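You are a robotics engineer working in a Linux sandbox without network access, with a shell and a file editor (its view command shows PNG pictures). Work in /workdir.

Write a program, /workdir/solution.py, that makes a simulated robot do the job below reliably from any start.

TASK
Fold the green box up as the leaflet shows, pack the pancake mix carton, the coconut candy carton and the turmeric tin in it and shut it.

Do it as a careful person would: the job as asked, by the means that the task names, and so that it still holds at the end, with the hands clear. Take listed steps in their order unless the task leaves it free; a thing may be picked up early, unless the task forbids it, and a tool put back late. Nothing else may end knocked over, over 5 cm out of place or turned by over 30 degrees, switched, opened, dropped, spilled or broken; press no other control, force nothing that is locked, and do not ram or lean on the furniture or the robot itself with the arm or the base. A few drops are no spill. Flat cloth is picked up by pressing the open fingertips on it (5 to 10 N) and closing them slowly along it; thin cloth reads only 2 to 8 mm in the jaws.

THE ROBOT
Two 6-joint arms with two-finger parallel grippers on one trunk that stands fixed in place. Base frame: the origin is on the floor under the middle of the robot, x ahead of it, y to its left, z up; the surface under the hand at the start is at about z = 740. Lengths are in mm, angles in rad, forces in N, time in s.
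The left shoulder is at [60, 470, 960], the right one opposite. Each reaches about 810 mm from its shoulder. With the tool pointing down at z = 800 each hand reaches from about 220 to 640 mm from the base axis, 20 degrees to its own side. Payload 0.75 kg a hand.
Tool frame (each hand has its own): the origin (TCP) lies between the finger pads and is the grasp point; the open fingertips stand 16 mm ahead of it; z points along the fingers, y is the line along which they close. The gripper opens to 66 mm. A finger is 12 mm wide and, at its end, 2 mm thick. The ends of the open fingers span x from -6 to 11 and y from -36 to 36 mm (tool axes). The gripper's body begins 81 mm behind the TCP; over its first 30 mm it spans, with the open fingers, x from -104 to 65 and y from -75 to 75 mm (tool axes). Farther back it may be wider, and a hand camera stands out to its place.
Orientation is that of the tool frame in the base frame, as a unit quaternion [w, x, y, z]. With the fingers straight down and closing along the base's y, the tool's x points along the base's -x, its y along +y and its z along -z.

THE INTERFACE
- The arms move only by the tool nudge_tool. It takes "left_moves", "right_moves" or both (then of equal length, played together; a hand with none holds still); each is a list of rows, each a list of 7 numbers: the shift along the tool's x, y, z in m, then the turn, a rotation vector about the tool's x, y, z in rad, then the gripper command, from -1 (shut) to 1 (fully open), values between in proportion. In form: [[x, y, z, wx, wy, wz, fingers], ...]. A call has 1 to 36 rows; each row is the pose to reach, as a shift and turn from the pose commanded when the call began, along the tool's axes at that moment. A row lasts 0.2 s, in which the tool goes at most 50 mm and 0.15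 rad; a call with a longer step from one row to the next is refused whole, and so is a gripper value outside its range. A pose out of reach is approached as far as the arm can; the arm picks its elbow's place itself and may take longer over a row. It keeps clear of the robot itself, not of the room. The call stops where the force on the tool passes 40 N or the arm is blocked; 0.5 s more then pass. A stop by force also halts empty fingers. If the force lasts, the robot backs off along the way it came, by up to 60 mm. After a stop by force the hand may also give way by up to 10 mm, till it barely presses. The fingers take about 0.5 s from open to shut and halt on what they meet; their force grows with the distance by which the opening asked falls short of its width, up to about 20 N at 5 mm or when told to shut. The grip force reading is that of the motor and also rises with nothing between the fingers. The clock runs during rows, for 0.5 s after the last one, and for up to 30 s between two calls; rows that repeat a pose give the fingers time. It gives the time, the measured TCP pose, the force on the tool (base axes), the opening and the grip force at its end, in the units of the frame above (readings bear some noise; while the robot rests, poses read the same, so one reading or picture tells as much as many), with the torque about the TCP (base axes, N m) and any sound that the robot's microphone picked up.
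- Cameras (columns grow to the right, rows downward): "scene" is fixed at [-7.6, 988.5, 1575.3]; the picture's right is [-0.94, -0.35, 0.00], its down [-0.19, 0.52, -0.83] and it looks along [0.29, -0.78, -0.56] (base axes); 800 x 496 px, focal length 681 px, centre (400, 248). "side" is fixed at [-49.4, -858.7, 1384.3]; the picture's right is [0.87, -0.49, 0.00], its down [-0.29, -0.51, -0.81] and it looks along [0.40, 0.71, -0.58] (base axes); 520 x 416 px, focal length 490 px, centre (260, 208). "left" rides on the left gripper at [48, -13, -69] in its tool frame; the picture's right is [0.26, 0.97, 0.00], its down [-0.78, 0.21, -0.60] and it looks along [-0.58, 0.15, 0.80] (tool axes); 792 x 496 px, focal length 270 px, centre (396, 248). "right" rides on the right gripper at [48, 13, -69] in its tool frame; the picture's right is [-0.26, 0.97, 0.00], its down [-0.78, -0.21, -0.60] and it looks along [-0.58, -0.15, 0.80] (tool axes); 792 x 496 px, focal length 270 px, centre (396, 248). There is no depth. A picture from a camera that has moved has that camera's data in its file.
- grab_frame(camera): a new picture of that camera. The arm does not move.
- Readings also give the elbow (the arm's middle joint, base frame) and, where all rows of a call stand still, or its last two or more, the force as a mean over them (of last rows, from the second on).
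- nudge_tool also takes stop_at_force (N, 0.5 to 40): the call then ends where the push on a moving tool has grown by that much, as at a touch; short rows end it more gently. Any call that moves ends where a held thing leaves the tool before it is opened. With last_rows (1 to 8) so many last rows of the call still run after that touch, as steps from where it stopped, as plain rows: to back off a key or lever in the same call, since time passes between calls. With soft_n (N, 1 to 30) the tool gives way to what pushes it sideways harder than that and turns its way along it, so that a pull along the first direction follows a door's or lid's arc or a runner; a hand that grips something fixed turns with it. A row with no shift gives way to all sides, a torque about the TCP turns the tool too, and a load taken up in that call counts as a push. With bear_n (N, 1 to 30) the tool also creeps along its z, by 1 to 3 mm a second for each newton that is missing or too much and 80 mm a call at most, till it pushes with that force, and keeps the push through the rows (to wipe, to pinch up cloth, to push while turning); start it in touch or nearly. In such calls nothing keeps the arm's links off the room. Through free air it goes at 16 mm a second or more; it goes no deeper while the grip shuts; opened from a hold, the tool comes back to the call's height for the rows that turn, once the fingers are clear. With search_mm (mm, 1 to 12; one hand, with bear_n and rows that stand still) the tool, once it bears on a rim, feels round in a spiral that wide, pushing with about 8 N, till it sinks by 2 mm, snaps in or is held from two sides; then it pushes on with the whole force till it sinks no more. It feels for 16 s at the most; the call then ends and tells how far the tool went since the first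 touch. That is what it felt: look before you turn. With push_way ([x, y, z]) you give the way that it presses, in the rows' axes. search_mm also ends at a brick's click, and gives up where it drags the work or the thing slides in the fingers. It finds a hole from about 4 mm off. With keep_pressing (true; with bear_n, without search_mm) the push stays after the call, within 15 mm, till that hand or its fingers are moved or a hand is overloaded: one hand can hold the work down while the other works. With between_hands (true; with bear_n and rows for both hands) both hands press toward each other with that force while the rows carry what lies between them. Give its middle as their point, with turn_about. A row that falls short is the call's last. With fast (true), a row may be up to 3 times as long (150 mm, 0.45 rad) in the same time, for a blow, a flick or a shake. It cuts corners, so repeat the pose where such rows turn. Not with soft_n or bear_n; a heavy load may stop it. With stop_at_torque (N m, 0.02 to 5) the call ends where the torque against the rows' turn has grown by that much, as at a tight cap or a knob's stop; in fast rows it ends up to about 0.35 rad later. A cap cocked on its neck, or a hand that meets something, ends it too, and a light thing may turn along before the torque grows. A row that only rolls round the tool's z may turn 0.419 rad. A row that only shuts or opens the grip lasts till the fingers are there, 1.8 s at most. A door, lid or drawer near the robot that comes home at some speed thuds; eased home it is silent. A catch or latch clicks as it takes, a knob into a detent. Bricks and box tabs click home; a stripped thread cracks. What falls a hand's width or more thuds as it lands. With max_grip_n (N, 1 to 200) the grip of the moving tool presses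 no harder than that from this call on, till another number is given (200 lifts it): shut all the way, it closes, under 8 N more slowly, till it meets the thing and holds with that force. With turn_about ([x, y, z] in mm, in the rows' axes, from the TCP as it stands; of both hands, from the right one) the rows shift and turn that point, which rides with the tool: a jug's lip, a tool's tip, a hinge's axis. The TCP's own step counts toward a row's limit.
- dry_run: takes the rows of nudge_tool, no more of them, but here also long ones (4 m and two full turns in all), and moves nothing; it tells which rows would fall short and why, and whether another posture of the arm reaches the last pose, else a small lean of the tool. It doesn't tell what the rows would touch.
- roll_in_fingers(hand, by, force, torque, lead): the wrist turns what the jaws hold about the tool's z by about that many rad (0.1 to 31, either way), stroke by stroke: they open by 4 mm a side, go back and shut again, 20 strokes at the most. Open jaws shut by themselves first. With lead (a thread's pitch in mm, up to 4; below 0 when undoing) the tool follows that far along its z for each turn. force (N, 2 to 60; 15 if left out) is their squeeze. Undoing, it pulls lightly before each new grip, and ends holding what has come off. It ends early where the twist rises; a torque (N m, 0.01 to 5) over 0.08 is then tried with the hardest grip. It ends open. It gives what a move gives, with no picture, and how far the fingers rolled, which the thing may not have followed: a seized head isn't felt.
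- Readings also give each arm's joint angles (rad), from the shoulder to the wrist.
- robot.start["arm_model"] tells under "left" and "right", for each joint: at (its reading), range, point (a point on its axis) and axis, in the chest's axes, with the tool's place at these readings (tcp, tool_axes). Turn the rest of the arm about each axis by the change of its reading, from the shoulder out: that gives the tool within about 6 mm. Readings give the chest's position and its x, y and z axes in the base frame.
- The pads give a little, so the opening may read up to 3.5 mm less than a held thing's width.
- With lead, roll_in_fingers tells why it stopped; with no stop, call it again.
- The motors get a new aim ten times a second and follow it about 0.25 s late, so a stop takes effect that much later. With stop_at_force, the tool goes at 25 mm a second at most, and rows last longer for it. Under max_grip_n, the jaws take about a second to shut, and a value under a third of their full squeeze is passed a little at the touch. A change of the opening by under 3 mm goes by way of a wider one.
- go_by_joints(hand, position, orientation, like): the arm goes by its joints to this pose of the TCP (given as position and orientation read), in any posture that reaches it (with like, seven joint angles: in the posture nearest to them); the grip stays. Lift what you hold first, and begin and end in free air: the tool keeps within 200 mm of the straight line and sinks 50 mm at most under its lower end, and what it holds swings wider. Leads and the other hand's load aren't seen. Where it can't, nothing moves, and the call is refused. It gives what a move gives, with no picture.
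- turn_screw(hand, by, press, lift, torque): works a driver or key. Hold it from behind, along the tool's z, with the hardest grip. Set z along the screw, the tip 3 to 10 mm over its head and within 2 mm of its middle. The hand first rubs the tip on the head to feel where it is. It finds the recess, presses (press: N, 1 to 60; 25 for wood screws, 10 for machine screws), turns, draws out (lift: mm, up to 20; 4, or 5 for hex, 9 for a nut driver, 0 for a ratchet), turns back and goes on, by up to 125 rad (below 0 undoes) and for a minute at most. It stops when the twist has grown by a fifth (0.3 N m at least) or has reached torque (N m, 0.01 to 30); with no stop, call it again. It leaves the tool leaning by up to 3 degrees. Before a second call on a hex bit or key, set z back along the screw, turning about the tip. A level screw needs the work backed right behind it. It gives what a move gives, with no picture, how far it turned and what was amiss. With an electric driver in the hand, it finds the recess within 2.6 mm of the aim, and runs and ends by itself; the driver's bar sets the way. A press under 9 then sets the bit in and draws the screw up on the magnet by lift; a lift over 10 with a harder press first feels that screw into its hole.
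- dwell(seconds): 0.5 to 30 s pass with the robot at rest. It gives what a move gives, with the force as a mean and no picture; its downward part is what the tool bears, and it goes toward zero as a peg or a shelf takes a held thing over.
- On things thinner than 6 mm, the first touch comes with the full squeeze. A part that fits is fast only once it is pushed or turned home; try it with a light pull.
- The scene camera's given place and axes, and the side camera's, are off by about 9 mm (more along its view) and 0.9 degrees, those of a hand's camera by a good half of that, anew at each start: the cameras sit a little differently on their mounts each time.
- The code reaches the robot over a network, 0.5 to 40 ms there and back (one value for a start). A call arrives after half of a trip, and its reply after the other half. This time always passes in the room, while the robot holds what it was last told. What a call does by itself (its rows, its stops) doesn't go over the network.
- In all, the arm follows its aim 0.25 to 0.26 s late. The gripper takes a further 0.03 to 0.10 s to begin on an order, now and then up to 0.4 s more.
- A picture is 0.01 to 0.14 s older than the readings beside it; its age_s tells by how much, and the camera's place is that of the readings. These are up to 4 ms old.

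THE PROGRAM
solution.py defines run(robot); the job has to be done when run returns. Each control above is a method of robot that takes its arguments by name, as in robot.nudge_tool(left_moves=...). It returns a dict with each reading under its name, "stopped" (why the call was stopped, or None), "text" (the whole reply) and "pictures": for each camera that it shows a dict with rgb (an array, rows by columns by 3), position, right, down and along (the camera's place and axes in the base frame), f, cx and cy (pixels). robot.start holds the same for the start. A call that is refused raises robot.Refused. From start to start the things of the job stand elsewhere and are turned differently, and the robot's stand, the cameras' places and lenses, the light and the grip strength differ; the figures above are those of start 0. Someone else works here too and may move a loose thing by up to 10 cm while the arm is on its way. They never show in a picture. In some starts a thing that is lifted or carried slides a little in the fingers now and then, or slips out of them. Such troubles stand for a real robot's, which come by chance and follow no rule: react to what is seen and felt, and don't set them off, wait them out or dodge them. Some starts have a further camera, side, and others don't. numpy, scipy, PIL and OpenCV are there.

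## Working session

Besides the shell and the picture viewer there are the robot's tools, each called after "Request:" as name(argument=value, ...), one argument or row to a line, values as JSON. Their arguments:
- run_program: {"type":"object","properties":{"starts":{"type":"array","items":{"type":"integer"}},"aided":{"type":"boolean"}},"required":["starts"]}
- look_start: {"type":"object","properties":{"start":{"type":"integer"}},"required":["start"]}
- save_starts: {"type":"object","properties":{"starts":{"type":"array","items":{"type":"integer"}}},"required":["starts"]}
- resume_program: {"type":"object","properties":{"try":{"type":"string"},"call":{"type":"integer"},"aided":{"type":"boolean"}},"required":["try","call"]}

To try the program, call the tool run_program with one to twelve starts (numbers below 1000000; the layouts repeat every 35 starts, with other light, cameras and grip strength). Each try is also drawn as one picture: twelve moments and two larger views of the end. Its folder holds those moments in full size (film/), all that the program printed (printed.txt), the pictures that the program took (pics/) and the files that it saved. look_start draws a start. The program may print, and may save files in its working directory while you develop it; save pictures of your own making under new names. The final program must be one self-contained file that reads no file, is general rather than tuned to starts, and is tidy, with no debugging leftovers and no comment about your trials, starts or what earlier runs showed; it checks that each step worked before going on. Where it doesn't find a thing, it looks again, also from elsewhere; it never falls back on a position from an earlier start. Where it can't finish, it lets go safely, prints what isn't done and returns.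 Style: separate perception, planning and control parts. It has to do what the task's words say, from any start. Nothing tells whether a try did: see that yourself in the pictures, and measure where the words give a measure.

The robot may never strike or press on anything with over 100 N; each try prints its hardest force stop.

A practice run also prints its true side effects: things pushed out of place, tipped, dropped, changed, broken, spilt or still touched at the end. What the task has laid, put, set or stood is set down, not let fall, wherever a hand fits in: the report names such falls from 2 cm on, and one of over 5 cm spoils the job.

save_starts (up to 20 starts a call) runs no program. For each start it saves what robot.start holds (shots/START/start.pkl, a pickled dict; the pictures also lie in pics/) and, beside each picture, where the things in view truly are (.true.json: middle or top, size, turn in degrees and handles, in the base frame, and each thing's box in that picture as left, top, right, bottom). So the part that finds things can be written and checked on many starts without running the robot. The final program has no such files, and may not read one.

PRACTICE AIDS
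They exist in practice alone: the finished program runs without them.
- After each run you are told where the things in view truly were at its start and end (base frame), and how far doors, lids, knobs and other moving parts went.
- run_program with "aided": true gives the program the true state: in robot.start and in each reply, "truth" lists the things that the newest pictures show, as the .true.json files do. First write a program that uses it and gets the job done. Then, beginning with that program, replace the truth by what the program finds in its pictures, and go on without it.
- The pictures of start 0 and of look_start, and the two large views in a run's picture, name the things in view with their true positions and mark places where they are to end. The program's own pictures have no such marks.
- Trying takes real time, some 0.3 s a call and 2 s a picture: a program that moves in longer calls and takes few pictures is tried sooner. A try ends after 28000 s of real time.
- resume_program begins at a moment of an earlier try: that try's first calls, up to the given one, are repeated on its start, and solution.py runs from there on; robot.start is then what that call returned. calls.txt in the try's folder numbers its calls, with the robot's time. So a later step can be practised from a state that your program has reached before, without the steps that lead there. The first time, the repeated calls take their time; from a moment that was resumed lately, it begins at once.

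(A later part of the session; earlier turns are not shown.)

```bash
cd /workdir; sed -n 400,630p src/c_planning.py
```

```text
def wall_point(front, curl, radius):
    """A point on the inner wall's outer face, with the front wall and the two creases above it at some degrees."""
    return (polar(-TOP_HINGE - HALF_DEPTH, front) + polar(TOP_HINGE - INNER_HINGE, front + min(0.85 * curl, 90))
            + polar(radius, front + curl, CARD / 2))


def rolling_ways(stance, front, curl):
    """From under the inner wall's edge, one fingertip rolls it over while the other brings the front wall up."""
    def astride(a, b, radius):
        return spanning(stance, wall_point(a, b, 31), polar(radius, a, CARD / 2))

    if curl > 80:
        first = astride(front, curl, 34)
        ways = [Way(first.T, min(first.grip + 20, OPEN)), first]
    else:
        edge = wall_point(front, curl, 51)
        low = max(edge[1] - 19, 5)
        ways = [stance.way(stance.INNER, edge[0] + out, low, -45, 0.0) for out in (10, (low - edge[1]) / 3)]
        ways += [stance.way(stance.INNER, *wall_point(a, b, 31), -45, width)
                 for a, b, width in ((10, 62, 10), (25, 75, 36), (42, 85, 44), (60, 90, 44)) if a > front + 5]
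    return ways + [astride(max(a, front), max(b, curl), radius)
                   for a, b, radius in ((78, 98, 36), (90, 110, 30), (90, 135, 27), (90, 160, 24), (90, 180, 22))]


def plan_front(arms, box, obstacles):
    """The left hand's stance at the front wall, and the right hand's hold on the floor."""
    standing, options = standing_balls(box, family("front")), []
    for lean, flip in product(range(-30, 31, 10), (1, -1)):
        stance = Stance(box, "front", 0, lean, flip)
        ways = [stance.way(stance.OUTER, 118, 0, SCOOP)] + rolling_ways(stance, 0, 40)
        options.append((abs(lean) / 15, ways, stance))
    stance, swept = best_of(rank(arms["left"], options, [(standing, 5, 0), (obstacles, 15, 0)]), "the front wall")
    spots = [((y / 70) ** 2, apply(box.place, (0, y, CARD))) for y in (0, 20, 45, 70)]
    avoid = [(swept, 20, 0), (standing, 10, 0), (obstacles, 15, 0)]
    return stance, best_of(rank(arms["right"], pin_options(arms["right"], spots), avoid), "holding the box")[0]


def good_balls(name, place):
    good = GOODS[name]
    grid = [(x, y, good.size[2] / 2) for x in np.linspace(-1, 1, 6) * (good.size[0] / 2 - 10)
            for y in np.linspace(-1, 1, 3) * (good.size[1] / 2 - 10)]
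    return np.c_[apply(place, grid), np.full(len(grid), 14.0)]


def grasp_in_good(name, spin, lean):
    """The tool's pose in a good's frame: across its width, leaning along its length."""
    R = turn(Z * rad(spin)) @ turn(Y * rad(lean)) @ np.diag([-1.0, 1, -1])
    return pose(Z * (4 + 5 * abs(np.sin(rad(lean)))) - R @ TIP, R)


def plan_carry(arms, name, place, berth, obstacles, walls):
    """The hand that carries a good to a berth, its hold on it, and how the good then lies; or None."""
    good, plans = GOODS[name], []
    for hand in HANDS:
        options = []
        for spin, lean, half in product(range(0, 360, 15 if good.round else 180), (0, 12, -12, 24, -24, 35, -35), (0, 180)):
            hold = grasp_in_good(name, spin, lean)
            end = berth @ pose(rotation=turn(Z * rad(half - spin)))
            ways = [Way(pose(Z * up) @ place @ hold, OPEN) for up in (0, 60)]
            ends = [Way(pose(Z * up) @ end @ hold, good.size[1] + 6) for up in (65, 0)]
            between = [Way(blend(ways[1].T, ends[0].T, share), good.size[1]) for share in (0.33, 0.67)]
            cost = (lean / 20) ** 2 + apart(ways[1].T, ends[0].T)[1] / 3
            options.append((cost, ways + between + ends, (hand, hold, end)))
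        plans += [(cost, *option) for cost, option, _ in rank(arms[hand], options, [(obstacles, 8, 0), (walls, 0, 0)])]
    return best_of(plans, "carrying the " + name) if plans else None


def plan_fetch(arms, name, place, obstacles):
    """The hand that slides a good some way toward the robot by its top, its way point there, and the shift."""
    plans, top = [], apply(place, (0, 0, GOODS[name].size[2]))
    for hand, heading in product(HANDS, (0, 30, -30)):
        shift = 65 * turn(Z * rad(heading)) @ unit((arms[hand].shoulder - top) * (1, 1, 0))
        if gap(np.vstack([good_balls(name, pose(share * shift) @ place) for share in (0.5, 1)]), obstacles) > 15:
            options = pin_options(arms[hand], [(abs(heading) / 20, top)], shift)
            plans += [(cost, hand, way, shift) for cost, way, _ in rank(arms[hand], options, [(obstacles, 10, 0)])]
    return best_of(plans, "reaching the " + name)


def carrying_height(start, end, balls):
    """How far above the table a good has to travel, to pass over what stands between two places."""
    track = np.linspace(start[:2, 3], end[:2, 3], 15)
    near = cdist(balls[:, :2], track).min(axis=1) < 85
    return (balls[near, 2] + balls[near, 3] - TABLE_Z).max(initial=5) + 14


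def leaflet_balls(leaflet):
    """Balls just behind the face of the leaflet, which leans back from its foot."""
    up = unit((193, 0, 265))
    points = [s * up + y * Y + 22 * np.cross(Y, up) for s in range(5, 330, 28) for y in range(-196, 197, 28)]
    return np.c_[apply(leaflet, points), np.full(len(points), 24.0)]


def clear_of_leaflet(box, place, leaflet, margin):
    """The place, drawn toward the robot as far as it takes to keep the box some way off the leaflet."""
    card = card_balls(Box(place, box.angles), PANELS)[:, :3]
    x, y, z = apply(inverse(leaflet), card).T
    excess = (x - 0.73 * z + margin)[np.abs(y) < 210 + margin]
    return pose(-X * max(excess.max(initial=0), 0)) @ place


def in_the_box(name, place, box):
    return np.abs(apply(inverse(box.place) @ place, GOODS[name].foot)[:, :2]).max() < HALF_WIDTH + 2


def in_the_way(name, place, box, target):
    """Whether a good lies where the blank slides on its way to the target, or where the hands work around it."""
    balls = good_balls(name, place)
    x, y = np.abs(apply(inverse(target), balls[:, :3])[:, 0]), apply(inverse(target), balls[:, :3])[:, 1]
    crowding = (x < 195) & (y > -270) & (y < 405) | (x < 100) & (y > -385) & (y < 0)
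    slid = [card_balls(Box(blend(box.place, target, share)), PANELS) for share in np.linspace(0.25, 1, 4)]
    return crowding.any() or gap(balls, np.vstack(slid)) < 3


def free_spot(name, place, box, target, table, table_edge, obstacles):
    """The nearest place out of the way where a good finds room on the table."""
    side, half = np.sign(place[1, 3]), GOODS[name].size[:2] / 2 + 18
    spots = [on_table(x, side * y, 0) for x in range(260, 601, 20) for y in range(400, 581, 20) if x > table_edge + half[0]]
    blank = card_balls(box, PANELS)
    for spot in sorted(spots, key=lambda spot: apart(spot, place)[0]):
        under = table[np.all(np.abs(GRID - spot[:2, 3]) < half, axis=2)]
        balls = good_balls(name, spot)
        if under.mean() > 0.97 and gap(balls, obstacles) > 40 and gap(balls, blank) > 12 \
                and not in_the_way(name, spot, box, target):
            return spot
    raise Failed(f"there is no room to set the {name} aside")


def plan_drag(arms, box, place, table_edge, obstacles):
    """Where each hand presses on the blank's middle line to slide it to a place: the spots and the way points."""
    avoid, plans = [(obstacles, 15, 0), (standing_balls(box), 10, 0)], {}
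    for hand, choices in (("left", (-140, -70, 0)), ("right", (120, 200, 290, 60, 10))):
        found = []
        for k, y in enumerate(choices):
            start, end = (apply(T, (0, y, CARD)) for T in (box.place, place))
            if min(start[0], end[0]) > table_edge + 12 and not (found and found[-1][0] < k):
                found += [(cost + k, y, way) for cost, way, _ in rank(arms[hand], pin_options(arms[hand], [(0, start)], end - start), avoid)]
        plans[hand] = best_of(found, "sliding the blank")
    return plans


def wall_hold(box, depth, width, across=False):
    """The upright left hand at the middle of the double front wall, with its fingertips so far below the top."""
    R = np.array([-Y, -X, -Z] if across else [X, -Y, -Z]).T
    return Way(box.place @ pose((0, -93.2 + 2.5 * across, WALL + CARD - depth) - R @ TIP, R), width)


def lid_point(angle, radius, under=CARD / 2):
    """A point on the lid's outer face, with the back wall and then the lid folded by so many degrees in all."""
    return polar(WALL, min(angle, 90)) + polar(radius, angle, under)


def flap_point(angle, flap, radius, under=CARD / 2):
    return lid_point(angle, FLAP_HINGE - LID_HINGE, 0) + polar(radius, angle + flap, under)


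def spanning(stance, inner, outer, push=(0, 0)):
    """The way point that sets the two fingertips on two points."""
    span = outer - inner
    return stance.way(stance.INNER, *inner, np.degrees(np.arctan2(span[1], span[0])), np.linalg.norm(span), push)


def lifting_ways(stance, flap, angles, width=0.0):
    """The fingers hold the flap and carry the lid up through some angles."""
    return [stance.way(stance.MIDDLE, *(flap_point(a, flap - a / 5, 24, 0) - polar(a / 30, a)),
                       a + flap - a / 5 - 90, width) for a in angles]


def pushing_ways(stance, first):
    """The shut fingers push the lid upright from behind, by its corner."""
    ways = [stance.way(stance.INNER, *(lid_point(a, FLAP_HINGE - LID_HINGE, 3.5) - polar(25, 72)), -45, 0.0, polar(2, a + 90))
            for a in np.linspace(min(first, 65), 70, 6)]
    return ways + [stance.way(stance.INNER, 40, 150, -45, 0.0, (-1, 0))]


def backstop_way(stance, push=0.0):
    """The shut fingers stand against the front wall, low enough for the flap to pass over them."""
    return stance.way(stance.OUTER, -2 * HALF_DEPTH - CARD / 2, 36, 52, 0.0, (push, 0))


def righting_ways(stance):
    """The same fingers go down behind the lid and push the back wall upright: only then do the wings pass over the ears."""
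    return [stance.way(stance.INNER, out, up, -45, 0.0, (-push, 0)) for out, up, push in (
        (38, 85, 1), (54, 48, 0), (52, 28, 0), (36, 31, 3), (18, 36, 5), (1, 41, 6))]


def lowering_ways(stance):
    """From the wall, one fingertip slides up the lid and brings it well down, till the other bears on it over the wall."""
    ways = [stance.way(stance.INNER, out, up, tilt, width, push) for out, up, tilt, width, push in (
        (7, 47, -45, 0.0, (-2, 1)), (6, 62, -45, 0.0, (-2, 2)), (-5, 80, -45, 10.0, (-2, 1)), (-23, 94, -45, 34.0, (-2, 0)),
        (-42, 98, -35, 54.0, (-2, -1)))]
    return ways + [spanning(stance, lid_point(LID_HELD, 60), lid_point(LID_HELD, 4), push) for push in ((-2, -3), (-2, -7))]


def tucking_ways(stance, first, rest=50):
    """One fingertip holds the lid down while the other folds the flap in and leads it behind the front wall."""
    return [spanning(stance, flap_point(a, flap, radius), lid_point(a, 160), (push, 0)) for a, flap, radius, push in (
        (np.clip(first - 2, 145, 152), min(rest + 5, 50), 30, 0), (154, 55, 32, 0), (158, 62, 33, 0), (159, 85, 33, 3), (159, 107, 33, 7),
        (166, 107, 32, 7), (171, 105, 22, 7))]


def pressing_ways(stance):
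    return [stance.way(stance.OUTER, *lid_point(a, 165), 8, OPEN, (0, -push)) for a, push in ((171, 0), (175, 3), (180, 8), (180, 12))]


def plan_lid(arms, box, obstacles):
    """The right hand's stances for lifting and for pushing the lid, and the left hand's hold on the box meanwhile."""
    flap, stances, swept = np.degrees(box.angles["flap"]), [], []
    for path in (lambda s: lifting_ways(s, flap, (0, 40, LID_LIFTED)),
                 lambda s: pushing_ways(s, 25)[::3] + righting_ways(s)[2::3] + lowering_ways(s)[-1:]):
        options = [(abs(lean) / 20, path(stance), stance) for lean, flip in product(range(-30, 31, 10), (1, -1))
                   for stance in [Stance(box, "back", 0, lean, flip)]]
        stance, balls = best_of(rank(arms["right"], options, [(obstacles, 15, 0)]), "raising the lid")
        stances.append(stance)
    lid = card_balls(box.folded({"back": rad(55), "lid": rad(55)}), family("lid"))
    avoid = [(lid, 20, 0), (standing_balls(box, family("back")), 5, 0), (obstacles, 15, 0)]
    return *stances, plan_carton_pin(arms, box, avoid)


def plan_carton_pin(arms, box, avoid):
    """How the left hand holds the packed box down by the carton in it."""
    carton = GOODS["pancake mix carton"]
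    spots = [((x / 50) ** 2, apply(box.place @ carton.berth, (x, 0, carton.size[2]))) for x in (-45, -25, 0)]
    return best_of(rank(arms["left"], pin_options(arms["left"], spots), avoid), "holding the box")[0]


def plan_tuck(arms, box, obstacles):
    """The left hand's stance at the front wall, to back it and to tuck the flap in."""
    options = [(abs(lean) / 15, [backstop_way(stance)] + tucking_ways(stance, 0), stance) for lean, flip in product(range(-30, 31, 10), (1, -1))
               for stance in [Stance(box, "back", 0, lean, flip)]]
    return best_of(rank(arms["left"], options, [(obstacles, 15, 0)]), "tucking the flap in")[0]
```

```bash
cd /workdir; cat src/d_control.py; cat dev/e32.py; cat tools/build.sh
```

```text
# =====================================================================================
# CONTROL: the two hands
# =====================================================================================

class Hand:
    """One arm's state: what it was told, what it reads, and how far its joints trail."""

    STIFFNESS = np.array([230.0, 230.0, 230.0, 115.0, 115.0, 60.0]) * 1000

    def __init__(self, name, start):
        self.name = name
        self.arm = Arm(name, start)
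        self.calibration = Calibration(self.arm)
        self.read(start)
        self.told = self.aim = self.q = np.array(start["arm_model"][name]["at"])[Arm.JOINTS]
        self.way = np.zeros(6)
        self.strain = np.zeros(6)
        self.grip = 66.0
        self.trail = {1: np.array([-.003, -.009, -.007, -.005, -.002, -.005]),
                      -1: np.array([.003, .0048, .003, .005, .007, .005])}

    def read(self, reply):
        q = np.array(reply[self.name + "_joint angles"])[Arm.JOINTS]
        tcp = self.arm.tool(q)[:3, 3]
        J = self.arm.levers(q, tcp)
        self.q = q + J @ np.linalg.solve(J.T @ J + 1e5 * np.eye(3), reply[self.name + "_position"] - tcp)
        self.force = np.array(reply[self.name + "_wrist_force"])
        self.moment = np.array(reply[self.name + "_moment"])
        self.width = reply[self.name + "_grip_width"]

    @property
    def pose(self):
        """Where the tool truly is."""
        return self.calibration.tool(self.q)

    @property
    def goal(self):
        """Where the tool was last sent."""
        return self.calibration.tool(self.aim)

    def restart_from(self, way):
        """Let the next path begin at a way point, so that the joints take up their friction as from there."""
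        self.aim = self.calibration.joints(way.T, self.aim)

    def strain_for(self, q, way):
        """How far beyond their places the joints have to be told, to exert a way point's force."""
        return self.arm.levers(q, apply(self.arm.tool(q), way.at)) @ way.push / self.STIFFNESS

    def give(self, at, force):
        """How far a point of the tool yields to a force."""
        levers = self.arm.levers(self.q, apply(self.arm.tool(self.q), at))
        return levers.T @ (levers @ force / self.STIFFNESS)

    def trail_scale(self, q, way):
        """A shoulder that lifts trails in proportion to the weight that it bears."""
        scale = np.ones(6)
        if way[1] < 0:
            scale[1] = max(self.arm.weight_torques(q)[1], 2.0)
        return scale

    def expected_trail(self, q, way):
        return np.where(way > 0, self.trail[1], np.where(way < 0, self.trail[-1], 0)) * self.trail_scale(q, way)

    def learn_trail(self, joints):
        """Take in how far the given joints trail after a move through free air."""
        seen = (self.q - self.told) / self.trail_scale(self.q, self.way)
        for j in np.flatnonzero(joints):
            self.trail[self.way[j]][j] += 0.35 * (seen[j] - self.trail[self.way[j]][j])


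class Hands:
    """Moves the hands along paths of true poses, making up for the joints' friction."""

    def __init__(self, robot):
        self.robot = robot
        self.hand = {name: Hand(name, robot.start) for name in HANDS}
        self.mounts, self.heard = {}, ""

    def __getitem__(self, name):
        return self.hand[name]

    def look(self, camera):
        picture = self.robot.grab_frame(camera=camera)["pictures"][camera]
        if camera in HANDS:
            return View(picture, self[camera].calibration, self[camera].q)
        return View(picture, mount=self.mounts.get(camera))

    def move(self, paths, step=25.0, free=True, **options):
        """Play paths (hand: list of poses or way points) together, way point by way point."""
        paths = {h: [w if isinstance(w, Way) else Way(w) for w in path] for h, path in paths.items()}
        count = max(len(path) for path in paths.values())
        now = {h: (self[h].goal, self[h].aim, self[h].grip, self[h].strain) for h in paths}
        rows = {h: [] for h in paths}
        for k in range(count):
            targets = {h: path[min(k, len(path) - 1)] for h, path in paths.items()}
            gaps = np.array([apart(now[h][0], targets[h].T) for h in paths])
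            pieces = int(max(gaps[:, 0].max() / step, gaps[:, 1].max() / min(0.1, step / 120))) + 1
            for h, way in targets.items():
                start, q, grip_was, strain_was = now[h]
                grip = grip_was if way.grip is None else way.grip
                for share in np.arange(1, pieces + 1) / pieces:
                    q = self[h].calibration.joints(blend(start, way.T, share), q)
                    if q is None:
                        raise Failed(f"the {h} hand cannot reach {np.round(way.T[:3, 3])}")
                    strain = strain_was + (self[h].strain_for(q, way) - strain_was) * share
                    rows[h].append((q, grip_was + (grip - grip_was) * share, strain))
                now[h] = (way.T, q, grip, strain)
        return self.play(rows, free, **options)

    def balls(self, name):
        return arm_balls(self[name].arm, self[name].q, self[name].grip)

    def go(self, name, way, obstacles):
        """Go to a way point through free air, around some balls and the other arm."""
        hand = self[name]
        way = way if isinstance(way, Way) else Way(way)
        grip = hand.grip if way.grip is None else way.grip
        q = hand.calibration.joints(way.T)
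        if q is None:
            raise Failed(f"the {name} hand cannot reach {np.round(way.T[:3, 3])}")
        path, least = plan_route(hand.arm, hand.aim, q, max(grip, hand.grip),
                                 np.vstack([obstacles, self.balls(other(name))]))
        if least < 4:
            raise Failed(f"the {name} hand has no free way to {np.round(way.T[:3, 3])}")
        return self.play({name: [(q, grip, np.zeros(6)) for q in path]})

    def set_grip(self, name, widths, force):
        """Move the fingers alone, one opening a row, with no more than some force."""
        return self.send({name: [(self[name].told, width) for width in widths]}, max_grip_n=force)

    def play(self, rows, free=True, slew=1.0, **options):
        """Send rows of joint angles, openings and strains, each joint told ahead by what it will trail."""
        orders, travel = {}, {}
        for h, path in rows.items():
            hand = self[h]
            orders[h], travel[h], loose, mark = [], np.zeros(6), hand.told - hand.strain, hand.aim.copy()
            lead = loose - hand.aim
            for q, grip, strain in path:
                change = q - mark
                moves = np.abs(change) > np.where(change * hand.way > 0, 0.0, 0.0015)
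                way = np.where(moves, np.sign(change), hand.way)
                travel[h] = np.where(way == hand.way, travel[h], 0) + np.abs(change) * moves
                loose = np.where(moves, q - hand.expected_trail(q, way), loose)
                mark, hand.way = np.where(moves, q, mark), way
                lead = lead + np.clip(loose - q - lead, -slew, slew)
                orders[h].append((q + lead + strain, grip))
            hand.aim, hand.strain = path[-1][0], path[-1][2]
        reply = self.send(orders, **options)
        if free and not reply["stopped"]:
            for h in rows:
                if not self[h].strain.any():
                    self[h].learn_trail((travel[h] > 0.03) & (self[h].way != 0))
        return reply

    def send(self, orders, **options):
        """Turn orders into the robot's rows, in as many calls as it takes."""
        orders = {h: [(np.clip(q, *(self[h].arm.limits + (0.003, -0.003)).T), grip) for q, grip in rows] for h, rows in orders.items()}
        names = list(orders)
        last = {h: self[h].told for h in names}
        steps = []
        for k in range(len(orders[names[0]])):
            gaps = np.array([apart(self[h].arm.tool(last[h]), self[h].arm.tool(orders[h][k][0])) for h in names])
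            pieces = int(max(gaps[:, 0].max() / 46, gaps[:, 1].max() / 0.135)) + 1
            for i in range(1, pieces + 1):
                steps.append({h: (last[h] + (orders[h][k][0] - last[h]) * i / pieces, orders[h][k][1]) for h in names})
            last = {h: orders[h][k][0] for h in names}
        while steps:
            batch, moves = steps[:36], {}
            for h in batch[0]:
                back = inverse(self[h].arm.tool(self[h].told))
                shifts = [(back @ self[h].arm.tool(s[h][0]), s[h][1]) for s in batch]
                moves[h + "_moves"] = [[*map(float, D[:3, 3] / 1000), *map(float, turn_vector(D[:3, :3])),
                                        float(np.clip(grip / 33 - 1, -1, 1))] for D, grip in shifts]
                self[h].told, self[h].grip = batch[-1][h]
            reply = self.robot.nudge_tool(**moves, **options)
            self.take(reply)
            why = reply["stopped"] or ("a pose was out of reach" if "out of reach" in reply["text"] else "")
            if why:
                print("stopped:", why, [self[h].force for h in HANDS])  # DEBUG
                holding = {h: (self[h].told, self[h].grip) for h in HANDS}
                for hand in self.hand.values():
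                    hand.told = hand.q
                if "held thing left" in why:
                    done = int(re.search(r"row (\d+)", why)[1]) if "row" in why else len(batch)
                    rest = [holding | step for step in steps[min(done, len(steps) - 1):]]
                    return self.send({h: [step[h] for step in rest] for h in HANDS}, **options)
                for hand in self.hand.values():
                    hand.aim, hand.way, hand.strain = hand.q, np.zeros(6), np.zeros(6)
                raise Stopped(why)
            steps = steps[36:]
        return reply

    def dwell(self, seconds):
        self.take(self.robot.dwell(seconds=seconds))

    def take(self, reply):
        self.reply = reply
        for hand in self.hand.values():
            hand.read(reply)
        for line in reply["text"].split("\n"):
            if "sound" in line or "click" in line or "heard" in line:
                self.heard += line + "\n"
                print("HEARD", line)  # DEBUG

    def settle(self, *names, within=0.8):
        """Take out what is left between goal and reading, in free air."""
        for _ in range(3):
            orders = {}
            for h in names:
                hand = self[h]
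                distance, angle = apart(hand.pose, hand.goal)
                if distance > within or angle > 0.015:
                    miss = hand.aim - hand.q
                    moves = np.abs(miss) > np.array([.001, .001, .0015, .004, .003, .008])
                    way = np.where(moves, np.sign(miss), hand.way)
                    told = np.where(way == hand.way, hand.told + miss * moves,
                                    hand.aim - 0.9 * hand.expected_trail(hand.aim, way))
                    hand.way = way
                    orders[h] = [(told, hand.grip)]
            if not orders:
                return
            self.send(orders)
_run=run
OVERRIDE[0]=False
def run(robot):
    J=[]; init=Job.__init__
    def keep(s,r): init(s,r); J.append(s)
    Job.__init__=keep
    if os.environ.get('MOCK'):
        Job.survey=lambda s:mock_job(s,robot); globals()['search_lid']=lambda v,b:b
    _run(Spy(robot)); H=J[0].hands
    say('END t%.0f'%H.reply['t'],round(J[0].lid_angle),list(J[0].riding))
#!/bin/bash
# build.sh [extra files]: concatenates src into solution.py
cd /workdir; cat src/[a-z]_*.py "$@" > solution.py
```

```bash
cd /workdir; grep -n "^def \|^class " src/b_perception.py; sed -n '/^def track_box/,/^def find_leaflet/p' src/b_perception.py | head -120
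```

```text
13:def ramp(values, low, high):
17:class View:
143:def find_edges(view, box, reach, ignored=()):
176:def fit_box(views, guess, creases=None, shift=5.0, reaches=(12, 8, 5, 3, 3), calibrations=(), ignored=()):
229:def crossings(view, points, frames):
241:def crease_evidence(view, box, crease, names, angles, blur):
278:def search_creases(views, box, creases):
303:def misfit(views, box):
314:def green_cover(views, box):
319:def search_place(views, box):
329:def search_lid(views, box):
338:def track_box(views, guess, creases, shift):
348:def stencil(outlines, yaw, reach):
358:def rectangle(x0, x1, y0, y1):
362:def best_match(layers, yaws, reach):
376:def overview(views, height=0.0):
384:def find_blank(views):
394:def find_table_edge(views):
401:def find_leaflet(views):
410:def find_table(views):
417:def find_good(views, name, cells):
430:def fit_good(views, name, guess, height=0.0):
def track_box(views, guess, creases, shift):
    """The box near a guess, of which the given creases may be anywhere within their ranges of degrees."""
    loose = [name for crease in creases for name in family(crease)]
    box, _, _ = fit_box(views, guess, shift=shift, reaches=(3 * shift, 2 * shift, 9, 5, 3), ignored=loose)
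    if creases:
        box = search_creases(views, box, creases)
        box, _, _ = fit_box(views, box, dict.fromkeys(creases, rad(2)), shift=3, reaches=(8, 5, 3))
    return box


def stencil(outlines, yaw, reach):
    """Flat outlines, turned about their origin, on a patch of the grid that reaches so far to each side."""
    half = int(reach / CELL)
    patch = np.zeros((2 * half + 1,) * 2, np.uint8)
    for outline in outlines:
        cells = (np.asarray(outline, float)[:, :2] @ turn(Z * yaw)[:2, :2].T / CELL + half)[:, ::-1]
        cv2.fillPoly(patch, [np.round(cells * 8).astype(np.int32)], 1, shift=3)
    return patch.astype(np.float32)


def rectangle(x0, x1, y0, y1):
    return [(x0, y0), (x1, y0), (x1, y1), (x0, y1)]


def best_match(layers, yaws, reach):
    """Where some outlines, each laid on its own map, cover the most. Gives the mean cover and the place."""
    best = (-np.inf, None)
    for yaw in yaws:
        score = 0
        for outlines, image in layers:
            patch = stencil(outlines, yaw, reach)
            score = score + cv2.filter2D(image, -1, patch / patch.sum(), borderType=cv2.BORDER_CONSTANT)
        cell = np.unravel_index(score.argmax(), score.shape)
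        if score[cell] > best[0]:
            best = (score[cell], on_table(*GRID[cell], yaw))
    return best


def overview(views, height=0.0):
    """On the grid, the share of each kind among all that the pictures show there."""
    seen = Counter()
    for view in views:
        seen.update(view.from_above(height))
    return {kind: share / (sum(seen.values()) + 0.3) for kind, share in seen.items()}


def find_blank(views):
    """The flat blank's rough place, or None."""
    outlines = [panel.corners for panel in PANELS.values()]
    seen = overview(views)
    layers = [(outlines, seen["card"] - seen["table"])]
    _, place = best_match(layers, rad(np.arange(104, 257, 8)), 390)
    cover, place = best_match(layers, yaw_of(place) + rad(np.arange(-6, 7, 1.5)), 390)
    return place if cover > 0.4 else None


def find_table_edge(views):
    """How near to the robot the table is seen to come."""
    share = overview(views)["table"][:, np.abs(GRID[0, :, 1]) < 550]
    enough = np.percentile(share, 75, axis=1) > 0.5
    return GRID[np.argmax(np.convolve(enough, np.ones(5))[4:] == 5), 0, 0]


def find_leaflet(views):
```

```bash
cd /workdir; sed -n 140,346p src/b_perception.py
```

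```text
        return mask


def find_edges(view, box, reach, ignored=()):
    """Match the box's outline with steps from green to table within reach pixels of it.

    Gives the outline's points, their panels, the normals in the picture and the offsets along them.
    """
    names = list(PANELS)
    frames = box.frames()
    low = np.vstack([apply(frames[n], PANELS[n].edge_points) for n in names])
    normal = np.vstack([PANELS[n].edge_normals @ frames[n][:3, :3].T for n in names])
    up = np.vstack([np.tile(frames[n][:3, 2], (len(PANELS[n].edge_points), 1)) for n in names])
    owner = np.concatenate([[i] * len(PANELS[n].edge_points) for i, n in enumerate(names)])
    along = view.project(low + np.cross(up, normal)) - view.project(low)
    across = np.c_[along[:, 1], -along[:, 0]] / (np.linalg.norm(along, axis=1, keepdims=True) + 1e-9)
    across *= np.sign(np.sum(across * (view.project(low + normal) - view.project(low)), axis=1))[:, None]
    outer = np.sum(across * (view.project(low + CARD * up) - view.project(low)), axis=1) > 0
    points = low + CARD * up * outer[:, None]
    pixels = view.project(points)
    covered = view.silhouette(box).astype(np.float32)
    keep = (view.local(points)[:, 2] > 40) & (view.sample(covered, pixels + 2.5 * across) < 0.3)
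    keep &= (view.sample(covered, pixels + 5 * across) < 0.3) & ~np.isin(names, ignored)[owner]
    points, owner, across, pixels = points[keep], owner[keep], across[keep], pixels[keep]
    steps = np.arange(-reach - 3, reach + 3.01, 0.5)
    line = pixels[:, None] + steps[None, :, None] * across[:, None]
    red, green, yellow = (view.sample(image, line) for image in (view.red, view.greenness, view.yellowness))
    fitting = (green[:, :-12] > 0.15) & (green[:, 12:] < 0.05) & (yellow[:, 12:] > 0.2)
    rise = np.nan_to_num(np.where(fitting, red[:, 7:-5] - red[:, 5:-7], 0))
    best = np.clip((rise * (1 - 0.4 * np.abs(steps[6:-6]) / reach)).argmax(axis=1), 1, rise.shape[1] - 2)
    a, b, c = (rise[np.arange(len(best)), best + k] for k in (-1, 0, 1))
    found = (a > 0) & (c > 0) & (b > 5)
    offset = steps[6:-6][best] + np.clip(0.25 * (a - c) / np.minimum(a - 2 * b + c, -1e-6), -0.5, 0.5)
    return points[found], owner[found], across[found], offset[found]


def fit_box(views, guess, creases=None, shift=5.0, reaches=(12, 8, 5, 3, 3), calibrations=(), ignored=()):
    """Fit the box's place, the given creases (name: spread) and calibrations to the pictures.

    Gives the box, the number of outline points that agree, and how uncertain each crease stays.
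    """
    creases = creases or {}
    first_own = 3 + len(creases)
    first_slack = first_own + 18 * len(calibrations)
    spread = np.concatenate([[shift, shift, shift / 150], list(creases.values())]
                            + [c.SPREAD for c in calibrations] + [v.slack_spread() for v in views])
    x = np.concatenate([np.zeros(first_own)] + [c.values for c in calibrations] + [v.slack for v in views])
    moved = np.array([[Box.hangs_on(name, crease) for crease in creases] for name in PANELS], bool)
    box = guess
    for reach in reaches:
        frames, rows, offsets = box.frames(), [], []
        own = [np.r_[0, 0, 0, X], np.r_[0, 0, 0, Y], np.r_[Z, np.cross(box.place[:3, 3], Z)]]
        for name in creases:
            axis = frames[name][:3, :3] @ PANELS[name].axis
            own.append(np.r_[axis, np.cross(apply(frames[name], PANELS[name].pivot), axis)])
        for i, view in enumerate(views):
            view.update()
            points, owner, across, offset = find_edges(view, box, max(reach // 3, 3) if view.mounted else reach, ignored)
            p = view.local(points)
            pull = (np.c_[across, -np.sum(across * p[:, :2], axis=1) / p[:, 2]] * view.f / p[:, 2:]) @ view.camera[:3, :3].T
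            wrench = np.c_[np.cross(points, pull), pull]
            J = np.zeros((len(points), len(x)))
            J[:, :first_own] = wrench @ np.array(own).T
            J[:, 3:first_own] *= moved[owner]
            if view.calibration in calibrations:
                k = first_own + 18 * calibrations.index(view.calibration)
                J[:, k:k + 18] = -wrench @ view.calibration_twists().T
            J[:, first_slack + 6 * i:first_slack + 6 * i + 6] = -wrench @ view.slack_twists().T
            rows.append(J)
            offsets.append(offset)
        J, offset = np.vstack(rows), np.concatenate(offsets)
        step = np.zeros(len(x))
        for scale in np.array([0.5, 0.3, 0.2, 0.15]) * reach:
            weight = 1 / (1 + ((offset - J @ step) / scale) ** 2) / max(1.5, scale) ** 2
            information = J.T @ (J * weight[:, None]) + np.diag(spread**-2.0)
            step = np.linalg.solve(information, J.T @ (weight * offset) - x / spread**2)
        x = x + step
        place = on_table(*(guess.place[:2, 3] + x[:2]), yaw_of(guess.place) + x[2])
        box = Box(place, guess.angles | {n: guess.angles[n] + x[3 + k] for k, n in enumerate(creases)})
        for k, calibration in enumerate(calibrations):
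            calibration.values = x[first_own + 18 * k:first_own + 18 * k + 18]
        for i, view in enumerate(views):
            view.slack = x[first_slack + 6 * i:first_slack + 6 * i + 6]
            view.update()
    doubt = np.sqrt(np.diag(np.linalg.inv(information)))
    agreeing = int(np.sum(np.abs(offset - J @ step) < 1.0))
    return box, agreeing, dict(zip(["x", "y", "yaw", *creases], doubt))


def crossings(view, points, frames):
    """Whether some panels, given with their frames, hide each point, and whether they lie behind it."""
    hidden, backed = np.zeros((2, *points.shape[:-1]), bool)
    for name, frame in frames.items():
        eye, rays = apply(inverse(frame), view.camera[:3, 3]), (points - view.camera[:3, 3]) @ frame[:3, :3]
        share = (CARD / 2 - eye[2]) / (rays[..., 2] + 1e-9)
        hit = (share > 0) & PANELS[name].holds(eye + share[..., None] * rays)
        hidden |= hit & (share < 0.985)
        backed |= hit
    return hidden, backed


def crease_evidence(view, box, crease, names, angles, blur):
    """How well a picture bears out each of some angles of a crease, judged by the named panels that hang on it.

    Their faces should cover green that nothing else explains, and their cut edges lie on steps within blur mm.
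    """
    frames, panel = box.frames(), PANELS[crease]
    still = {n: T for n, T in frames.items() if not Box.hangs_on(n, crease)}
    motions = np.array([frames[crease] @ about(panel.pivot, panel.axis * (a - box.angles[crease])) @ inverse(frames[crease]) for a in angles])
    eye, score = view.camera[:3, 3], np.zeros(len(angles))
    for name in names:
        T = motions @ frames[name]
        turned, up = T[:, :3, :3].transpose(0, 2, 1), T[:, None, :3, 2]
        face = PANELS[name].face_points @ turned + T[:, None, :3, 3]
        rays, depth = face - eye, view.local(face)[..., 2]
        facing = np.abs(np.sum(rays * up, axis=2)) / np.linalg.norm(rays, axis=2)
        green = np.nan_to_num(view.sample(view.greens, view.project(face)))
        score += 49 * np.sum(green * facing * (depth > 40) * ~crossings(view, face, still)[1], axis=1)

        points, normals = CUT_EDGES[name]
        edge, normals = (points + Z * CARD / 2) @ turned + T[:, None, :3, 3], normals @ turned
        edge += up * CARD / 2 * np.sign(np.sum((eye - edge) * up, axis=2, keepdims=True))
        pixels, depth = view.project(edge), view.local(edge)[..., 2]
        along = view.project(edge + np.cross(up, normals)) - pixels
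        length = np.linalg.norm(along, axis=2) + 1e-9
        across = along[..., ::-1] * (1, -1) / length[..., None]
        across *= np.sign(np.sum(across * (view.project(edge + normals) - pixels), axis=2, keepdims=True))
        scale = view.f / np.maximum(depth, 40)
        offsets = np.linspace(-1, 1, 7)[:, None, None]
        line = pixels + (offsets * (blur * scale + 0.7))[..., None] * across
        step = view.steps(line, across * (1 + 0.25 * scale[..., None])) * (1 - 0.5 * offsets**2)
        plain = np.abs(np.nan_to_num(view.sample(view.greens, line))).mean(axis=0)
        seen = (depth > 40) & ~crossings(view, edge, still)[0]
        score += EDGE_WORTH * np.sum((step.max(axis=0) - 0.35 * plain) * np.minimum(length / scale, 1) * seen, axis=1)
        score -= 300 * np.maximum(TABLE_Z - 2 - edge[..., 2].min(axis=1), 0)
    return score


def search_creases(views, box, creases):
    """The box with some creases, each given with the lowest and highest degrees, as the pictures show them."""
    def scores(box, crease, names, angles, blur):
        away = np.minimum(np.abs(angles - expected.angles[crease]) / rad(25), 1)
        return sum(crease_evidence(view, box, crease, names, angles, blur) for view in views) - PRIOR * away

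    def search(box, pending):
        if not pending:
            return box
        crease, below = pending[0], [n for n in pending[1:] if Box.hangs_on(n, pending[0])]
        own = [n for n in family(crease) if not any(Box.hangs_on(n, b) for b in below)]
        step = 1.0 if crease in ("back", "lid") else 3.0
        angles = rad(np.arange(creases[crease][0], creases[crease][1] + 0.1, step))
        likely = np.argsort(-scores(box, crease, own, angles, 2.5))[:8 if below else 2]
        options = [search(box.folded({crease: angles[k]}), below) for k in likely]
        fine = rad(np.linspace(-step, step, 7))
        results = [scores(option, crease, family(crease), option.angles[crease] + fine, 1.5) for option in options]
        option, result = max(zip(options, results), key=lambda pair: pair[1].max())
        angle = option.angles[crease] + np.average(fine, weights=np.exp((result - result.max()) / 60))
        return search(option.folded({crease: angle}), [n for n in pending[1:] if n not in below])

    expected = box
    return search(box, [name for name in PANELS if name in creases])


def misfit(views, box):
    """How much of the box's silhouette the pictures show as bare table."""
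    table = card = 1e-3
    for view in views:
        inside = cv2.erode(view.silhouette(box), np.ones((5, 5), np.uint8)) > 0
        weight = 12 if view.mounted else 1
        table += weight * view.kinds["table"][inside].sum(dtype=float)
        card += weight * view.kinds["card"][inside].sum(dtype=float)
    return table / (table + card)


def green_cover(views, box):
    """How much green, less bare table, the box's silhouette covers."""
    return sum(view.greens[view.silhouette(box) > 0].sum(dtype=float) * (12 if view.mounted else 1) for view in views)


def search_place(views, box):
    """The box slid and turned till its silhouette covers the most green."""
    def moved(values):
        return Box(on_table(*(box.place[:2, 3] + values[:2]), yaw_of(box.place) + values[2] / 200), box.angles)

    simplex = np.vstack([np.zeros(3), 40 * np.eye(3)])
    return moved(minimize(lambda values: -green_cover(views, moved(values)), simplex[0], method="Nelder-Mead",
                          bounds=[(-250, 250), (-250, 250), (-130, 130)], options={"initial_simplex": simplex, "xatol": 2, "fatol": 1e9}).x)


def search_lid(views, box):
    """The box with its back wall, lid and flap in that one of their resting shapes which the pictures bear out best."""
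    def best_shape(box):
        shapes = (box.folded(dict(zip(("back", "lid", "flap"), rad(shape)))) for shape in LID_SHAPES)
        return max(shapes, key=lambda shape: green_cover(views, shape))

    return best_shape(search_place(views, best_shape(box)))


def track_box(views, guess, creases, shift):
    """The box near a guess, of which the given creases may be anywhere within their ranges of degrees."""
    loose = [name for crease in creases for name in family(crease)]
    box, _, _ = fit_box(views, guess, shift=shift, reaches=(3 * shift, 2 * shift, 9, 5, 3), ignored=loose)
    if creases:
        box = search_creases(views, box, creases)
        box, _, _ = fit_box(views, box, dict.fromkeys(creases, rad(2)), shift=3, reaches=(8, 5, 3))
    return box
```

```bash
cd /workdir; sed -n '/== far side/,/== near side/p' runs/073_start80/log.txt | cut -c1-220 | head -70; echo ------; sed -n '/== far side/,/== near side/p' runs/073_start90/log.txt | cut -c1-220| head -50
```

```text
== far side right -76 30 1 pin [-90.   1.   1.] [ 0.63 -0.4  -0.67]
  misfit 0.000
  SEE k6  [-0.4  0.7] 0.5 
  caught [400.  15.] 177 top=1 tip [50.6 -1.5] w17 [5. 5.] [-1.  0. 18.]
  levered [390.  16.] 173 fbe=3 tip [30.8 28.9] w0 [ 5. -2.] [ 0.  0. 18.]
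  misfit 0.000
  SEE k7  [-0.7  0.8] 0.1 fs 0:-1 fbe 3:+3
  caught [389.  16.] 173 fs=1 fbe=1 tip [50.1 -1.3] w21 [5. 6.] [-0.  0. 22.]
  levered [383.  18.] 169 fs=17 fbe=43 tip [44.2 29.3] w16 [11. -3.] [-0. -1. 22.]
  misfit 0.000
  SEE k8  [-1.8  1.6] 0.5 fs 1:+1 fbe 16:+1
  caught [383.  18.] 169 fs=2 fbe=2 tip [50.4 -1.2] w24 [3. 6.] [ 0.  1. 21.]
  levered [378.  19.] 165 fs=10 fbe=21 tip [ 4.1 48.7] w0 [ 3. -2.] [ 0.  0. 20.]
  misfit 0.000
  SEE k9  [-1.5  1.3] 1.1 fs 10:+2 fbe 21:+1
  deep [376.  20.] 165 fs=15 fbe=21 tip [49.9  3.4] w25 [6. 3.] [-0.  1. 21.]
  raised [373.  20.] 164 fs=79 fbe=21 tip [10.7 43.2] w5 [ 8. -2.] [-0.  0. 20.]
  misfit 0.000
  SEE k10  [-0.9  1. ] 0.2 fs 81:+2
  swept [373.  20.] 164 fs=90 fbe=-40 tip [14.4 38.6] w48 [-0.  1.] [-1. -0. 21.]
  back [373.  20.] 164 fs=85 fbe=-12 tip [ 5.7 35. ] w48 [ 3. -3.] [ 0.  0. 20.]
over tip [-25.2  34.1] r,u 42.4 -1.9 F [3. 6.] ang 129.1 [-1.  1.]
down tip [-23.8  29.5] r,u 37.8 -2.1 F [10. 13.] ang 132.1 [-1.  1.]
down tip [-23.4  27.3] r,u 35.9 -2.2 F [12. 18.] ang 134.2 [-1.  1.]
down tip [-23.1  27. ] r,u 35.4 -2.3 F [13. 25.] ang 134.2 [-1.  1.]
down tip [-23.3  27. ] r,u 35.5 -2.1 F [13. 24.] ang 134.2 [-1.  1.]
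down tip [-23.2  27.1] r,u 35.6 -2.2 F [13. 24.] ang 134.2 [-1.  1.]
down tip [-23.2  27. ] r,u 35.6 -2.2 F [13. 27.] ang 134.2 [-1.  1.]
down tip [-23.2  27. ] r,u 35.5 -2.2 F [12. 25.] ang 134.2 [-1.  1.]
down tip [-23.1  27. ] r,u 35.4 -2.2 F [14. 25.] ang 134.2 [-1.  1.]
over tip [-26.6  33.3] r,u 42.5 -2.0 F [5. 8.] ang 131.3 [-1.  1.]
down tip [-25.2  29. ] r,u 38.4 -1.8 F [10. 13.] ang 133.7 [-1.  1.]
down tip [-24.3  27.2] r,u 36.4 -2.1 F [12. 17.] ang 135.1 [-1.  1.]
down tip [-24.  27.] r,u 36.1 -2.0 F [11. 27.] ang 134.8 [-1.  1.]
down tip [-23.8  27.1] r,u 36.0 -2.1 F [11. 26.] ang 134.6 [-1.  1.]
down tip [-23.9  27.1] r,u 36.1 -2.0 F [12. 24.] ang 134.6 [-1.  1.]
down tip [-23.7  27.1] r,u 35.9 -2.0 F [12. 26.] ang 134.5 [-1.  1.]
down tip [-23.9  27. ] r,u 36.0 -1.9 F [13. 25.] ang 134.5 [-1.  1.]
down tip [-24.  27.] r,u 36.1 -1.9 F [14. 25.] ang 134.5 [-1.  1.]
over tip [-26.3  32.5] r,u 41.7 -1.9 F [4. 6.] ang 131.6 [-1.  1.]
down tip [-25.2  28.8] r,u 38.2 -2.0 F [11. 12.] ang 134.2 [-1.  1.]
down tip [-24.6  26.8] r,u 36.3 -1.7 F [10. 19.] ang 135.2 [-1.  1.]
down tip [-23.8  26.8] r,u 35.8 -1.9 F [11. 24.] ang 134.8 [-1.  1.]
down tip [-23.7  26.7] r,u 35.7 -2.0 F [11. 25.] ang 134.7 [-1.  1.]
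down tip [-23.8  26.7] r,u 35.7 -1.8 F [12. 26.] ang 134.7 [-1.  1.]
down tip [-23.7  26.7] r,u 35.7 -1.8 F [13. 25.] ang 134.6 [-1.  1.]
down tip [-23.8  26.7] r,u 35.7 -1.8 F [12. 25.] ang 134.6 [-1.  1.]
down tip [-23.8  26.8] r,u 35.8 -1.8 F [13. 25.] ang 134.6 [-1.  1.]
held tip [-24.  27.] r,u 36.0 -1.9 F [13. 25.] ang 134.6 [-1.  1.]
done tip [15.  81.3] r,u 82.7 -0.9 F [-0. -2.] ang 80.2 [-1.  1.]
  misfit 0.001
  SEE k11  [2.  0.4] 0.1 fs 80:+3 ~ffe -1:-23 ~fbe -12:-12
STATE t307 [371.  20.] 164 {'fs': 84, 'ffe': -24, 'fbe': -24}
  plan sliding the blank 0.1
  plan sliding the blank 0.1
  misfit 0.002
  SEE k12  [-0.4  0.9] -0.1 ~ffe -1:-23 ~fbe -12:-12
STATE t328 [379.  18.] 167 {'fs': 84, 'ffe': -24, 'fbe': -24}
  plan the near side 12.7
== near side left -76 30 1 pin [-105.    1.    1.] [ 0.09  0.74 -0.67]
------
== far side right -76 30 1 pin [-90.   1.   1.] [ 0.62 -0.41 -0.67]
  misfit 0.001
  SEE k6  [-0.2  0.1] 0.7 
  caught [405.  10.] 163 top=1 tip [51.6  2.2] w16 [6. 7.] [-0.  1. 18.]
  levered [393.  15.] 159 fbe=4 tip [29.8 31.6] w0 [ 3. -2.] [-1.  0. 17.]
  misfit 0.002
  SEE k7  [-1.7  0.9] 0.4 fs 0:+6 fbe 4:-2
  caught [393.  15.] 159 fs=1 fbe=1 tip [50.7  2. ] w19 [7. 7.] [-0.  0. 21.]
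  levered [389.  17.] 156 fs=16 fbe=43 tip [44.3 32.1] w19 [ 7. -2.] [ 0.  1. 20.]
  misfit 0.002
  SEE k8  [-0.6  1.5] 0.7 fs 1:+6 fbe 17:-4
  deep [389.  17.] 156 fbe=17 tip [26.1  7.5] w0 [-1.  2.] [ 0.  0. 22.]
  raised [389.  17.] 156 fbe=17 tip [-8.4 47.2] w0 [ 3. -2.] [ 0. -0. 22.]
  misfit 0.001
  SEE k9  [-0.2  1. ] 0.4 fs 0:-1
  misfit 0.001
  SEE k10  [-0.2  0.7] 0.7 fs 0:+4
  caught [389.  17.] 156 fbe=2 tip [50.7  1.9] w19 [5. 7.] [-0.  1. 21.]
  levered [385.  18.] 153 fs=5 fbe=21 tip [ 1.3 51.1] w0 [ 1. -2.] [ 0.  0. 22.]
  misfit 0.001
  SEE k11  [-1.4  0.5] 0.9 fs 5:+5 fbe 21:-3
  deep [384.  19.] 153 fs=9 fbe=21 tip [52.   6.5] w23 [6. 0.] [-2.  1. 21.]
  raised [380.  20.] 152 fs=81 fbe=21 tip [ 9.4 46.9] w2 [ 6. -0.] [-0. -0. 20.]
  misfit 0.001
  SEE k12  [-1.3  0.8] 0.7 fs 81:+3
  swept [380.  20.] 152 fs=86 fbe=-45 tip [18.2 45.1] w50 [1. 5.] [-0.  0. 22.]
  back [380.  20.] 152 fs=83 fbe=-17 tip [ 8.5 39.2] w49 [ 4. -1.] [-0.  0. 21.]
over tip [-23.   34.1] r,u 41.0 -3.6 F [5. 3.] ang 128.9 [-2. -0.]
down tip [-24.3  30.3] r,u 38.6 -3.6 F [ 9. 12.] ang 134.1 [-2. -0.]
down tip [-23.6  28. ] r,u 36.4 -3.5 F [12. 17.] ang 135.6 [-2. -0.]
down tip [-23.7  27.7] r,u 36.3 -3.3 F [12. 21.] ang 135.6 [-2. -0.]
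down tip [-23.5  27.4] r,u 35.9 -3.6 F [13. 22.] ang 136.2 [-2. -0.]
down tip [-23.7  27.4] r,u 36.1 -3.4 F [15. 22.] ang 136.2 [-2. -0.]
down tip [-23.5  27.4] r,u 35.9 -3.5 F [15. 25.] ang 136.2 [-2. -0.]
down tip [-23.8  27.5] r,u 36.2 -3.5 F [15. 24.] ang 136.3 [-2. -0.]
down tip [-23.8  27.4] r,u 36.2 -3.4 F [14. 24.] ang 136.3 [-2. -0.]
over tip [-26.3  33.1] r,u 42.1 -3.7 F [3. 3.] ang 133.5 [-2. -0.]
down tip [-25.1  29.1] r,u 38.3 -3.4 F [ 7. 10.] ang 136.0 [-2. -0.]
down tip [-24.1  28.6] r,u 37.2 -3.4 F [10. 20.] ang 135.3 [-2. -0.]
down tip [-23.5  28.8] r,u 37.0 -3.7 F [10. 23.] ang 135.0 [-2. -0.]
down tip [-23.7  28.8] r,u 37.1 -3.5 F [11. 24.] ang 134.9 [-2. -0.]
down tip [-23.6  28.8] r,u 37.1 -3.6 F [12. 26.] ang 134.9 [-2. -0.]
down tip [-23.6  28.8] r,u 37.1 -3.6 F [14. 24.] ang 134.9 [-2. -0.]
down tip [-23.6  28.8] r,u 37.1 -3.6 F [13. 25.] ang 134.9 [-2. -0.]
down tip [-23.9  28.9] r,u 37.3 -3.4 F [13. 25.] ang 134.9 [-2. -0.]
over tip [-26.3  33.2] r,u 42.2 -3.5 F [3. 3.] ang 133.1 [-2. -0.]
down tip [-24.6  28.6] r,u 37.6 -3.3 F [ 8. 10.] ang 135.8 [-2. -0.]
down tip [-23.3  27. ] r,u 35.5 -3.3 F [10. 18.] ang 136.1 [-2. -0.]
down tip [-22.9  27. ] r,u 35.3 -3.4 F [12. 21.] ang 135.8 [-2. -0.]
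down tip [-22.9  27.1] r,u 35.3 -3.4 F [11. 23.] ang 135.7 [-2. -0.]
```

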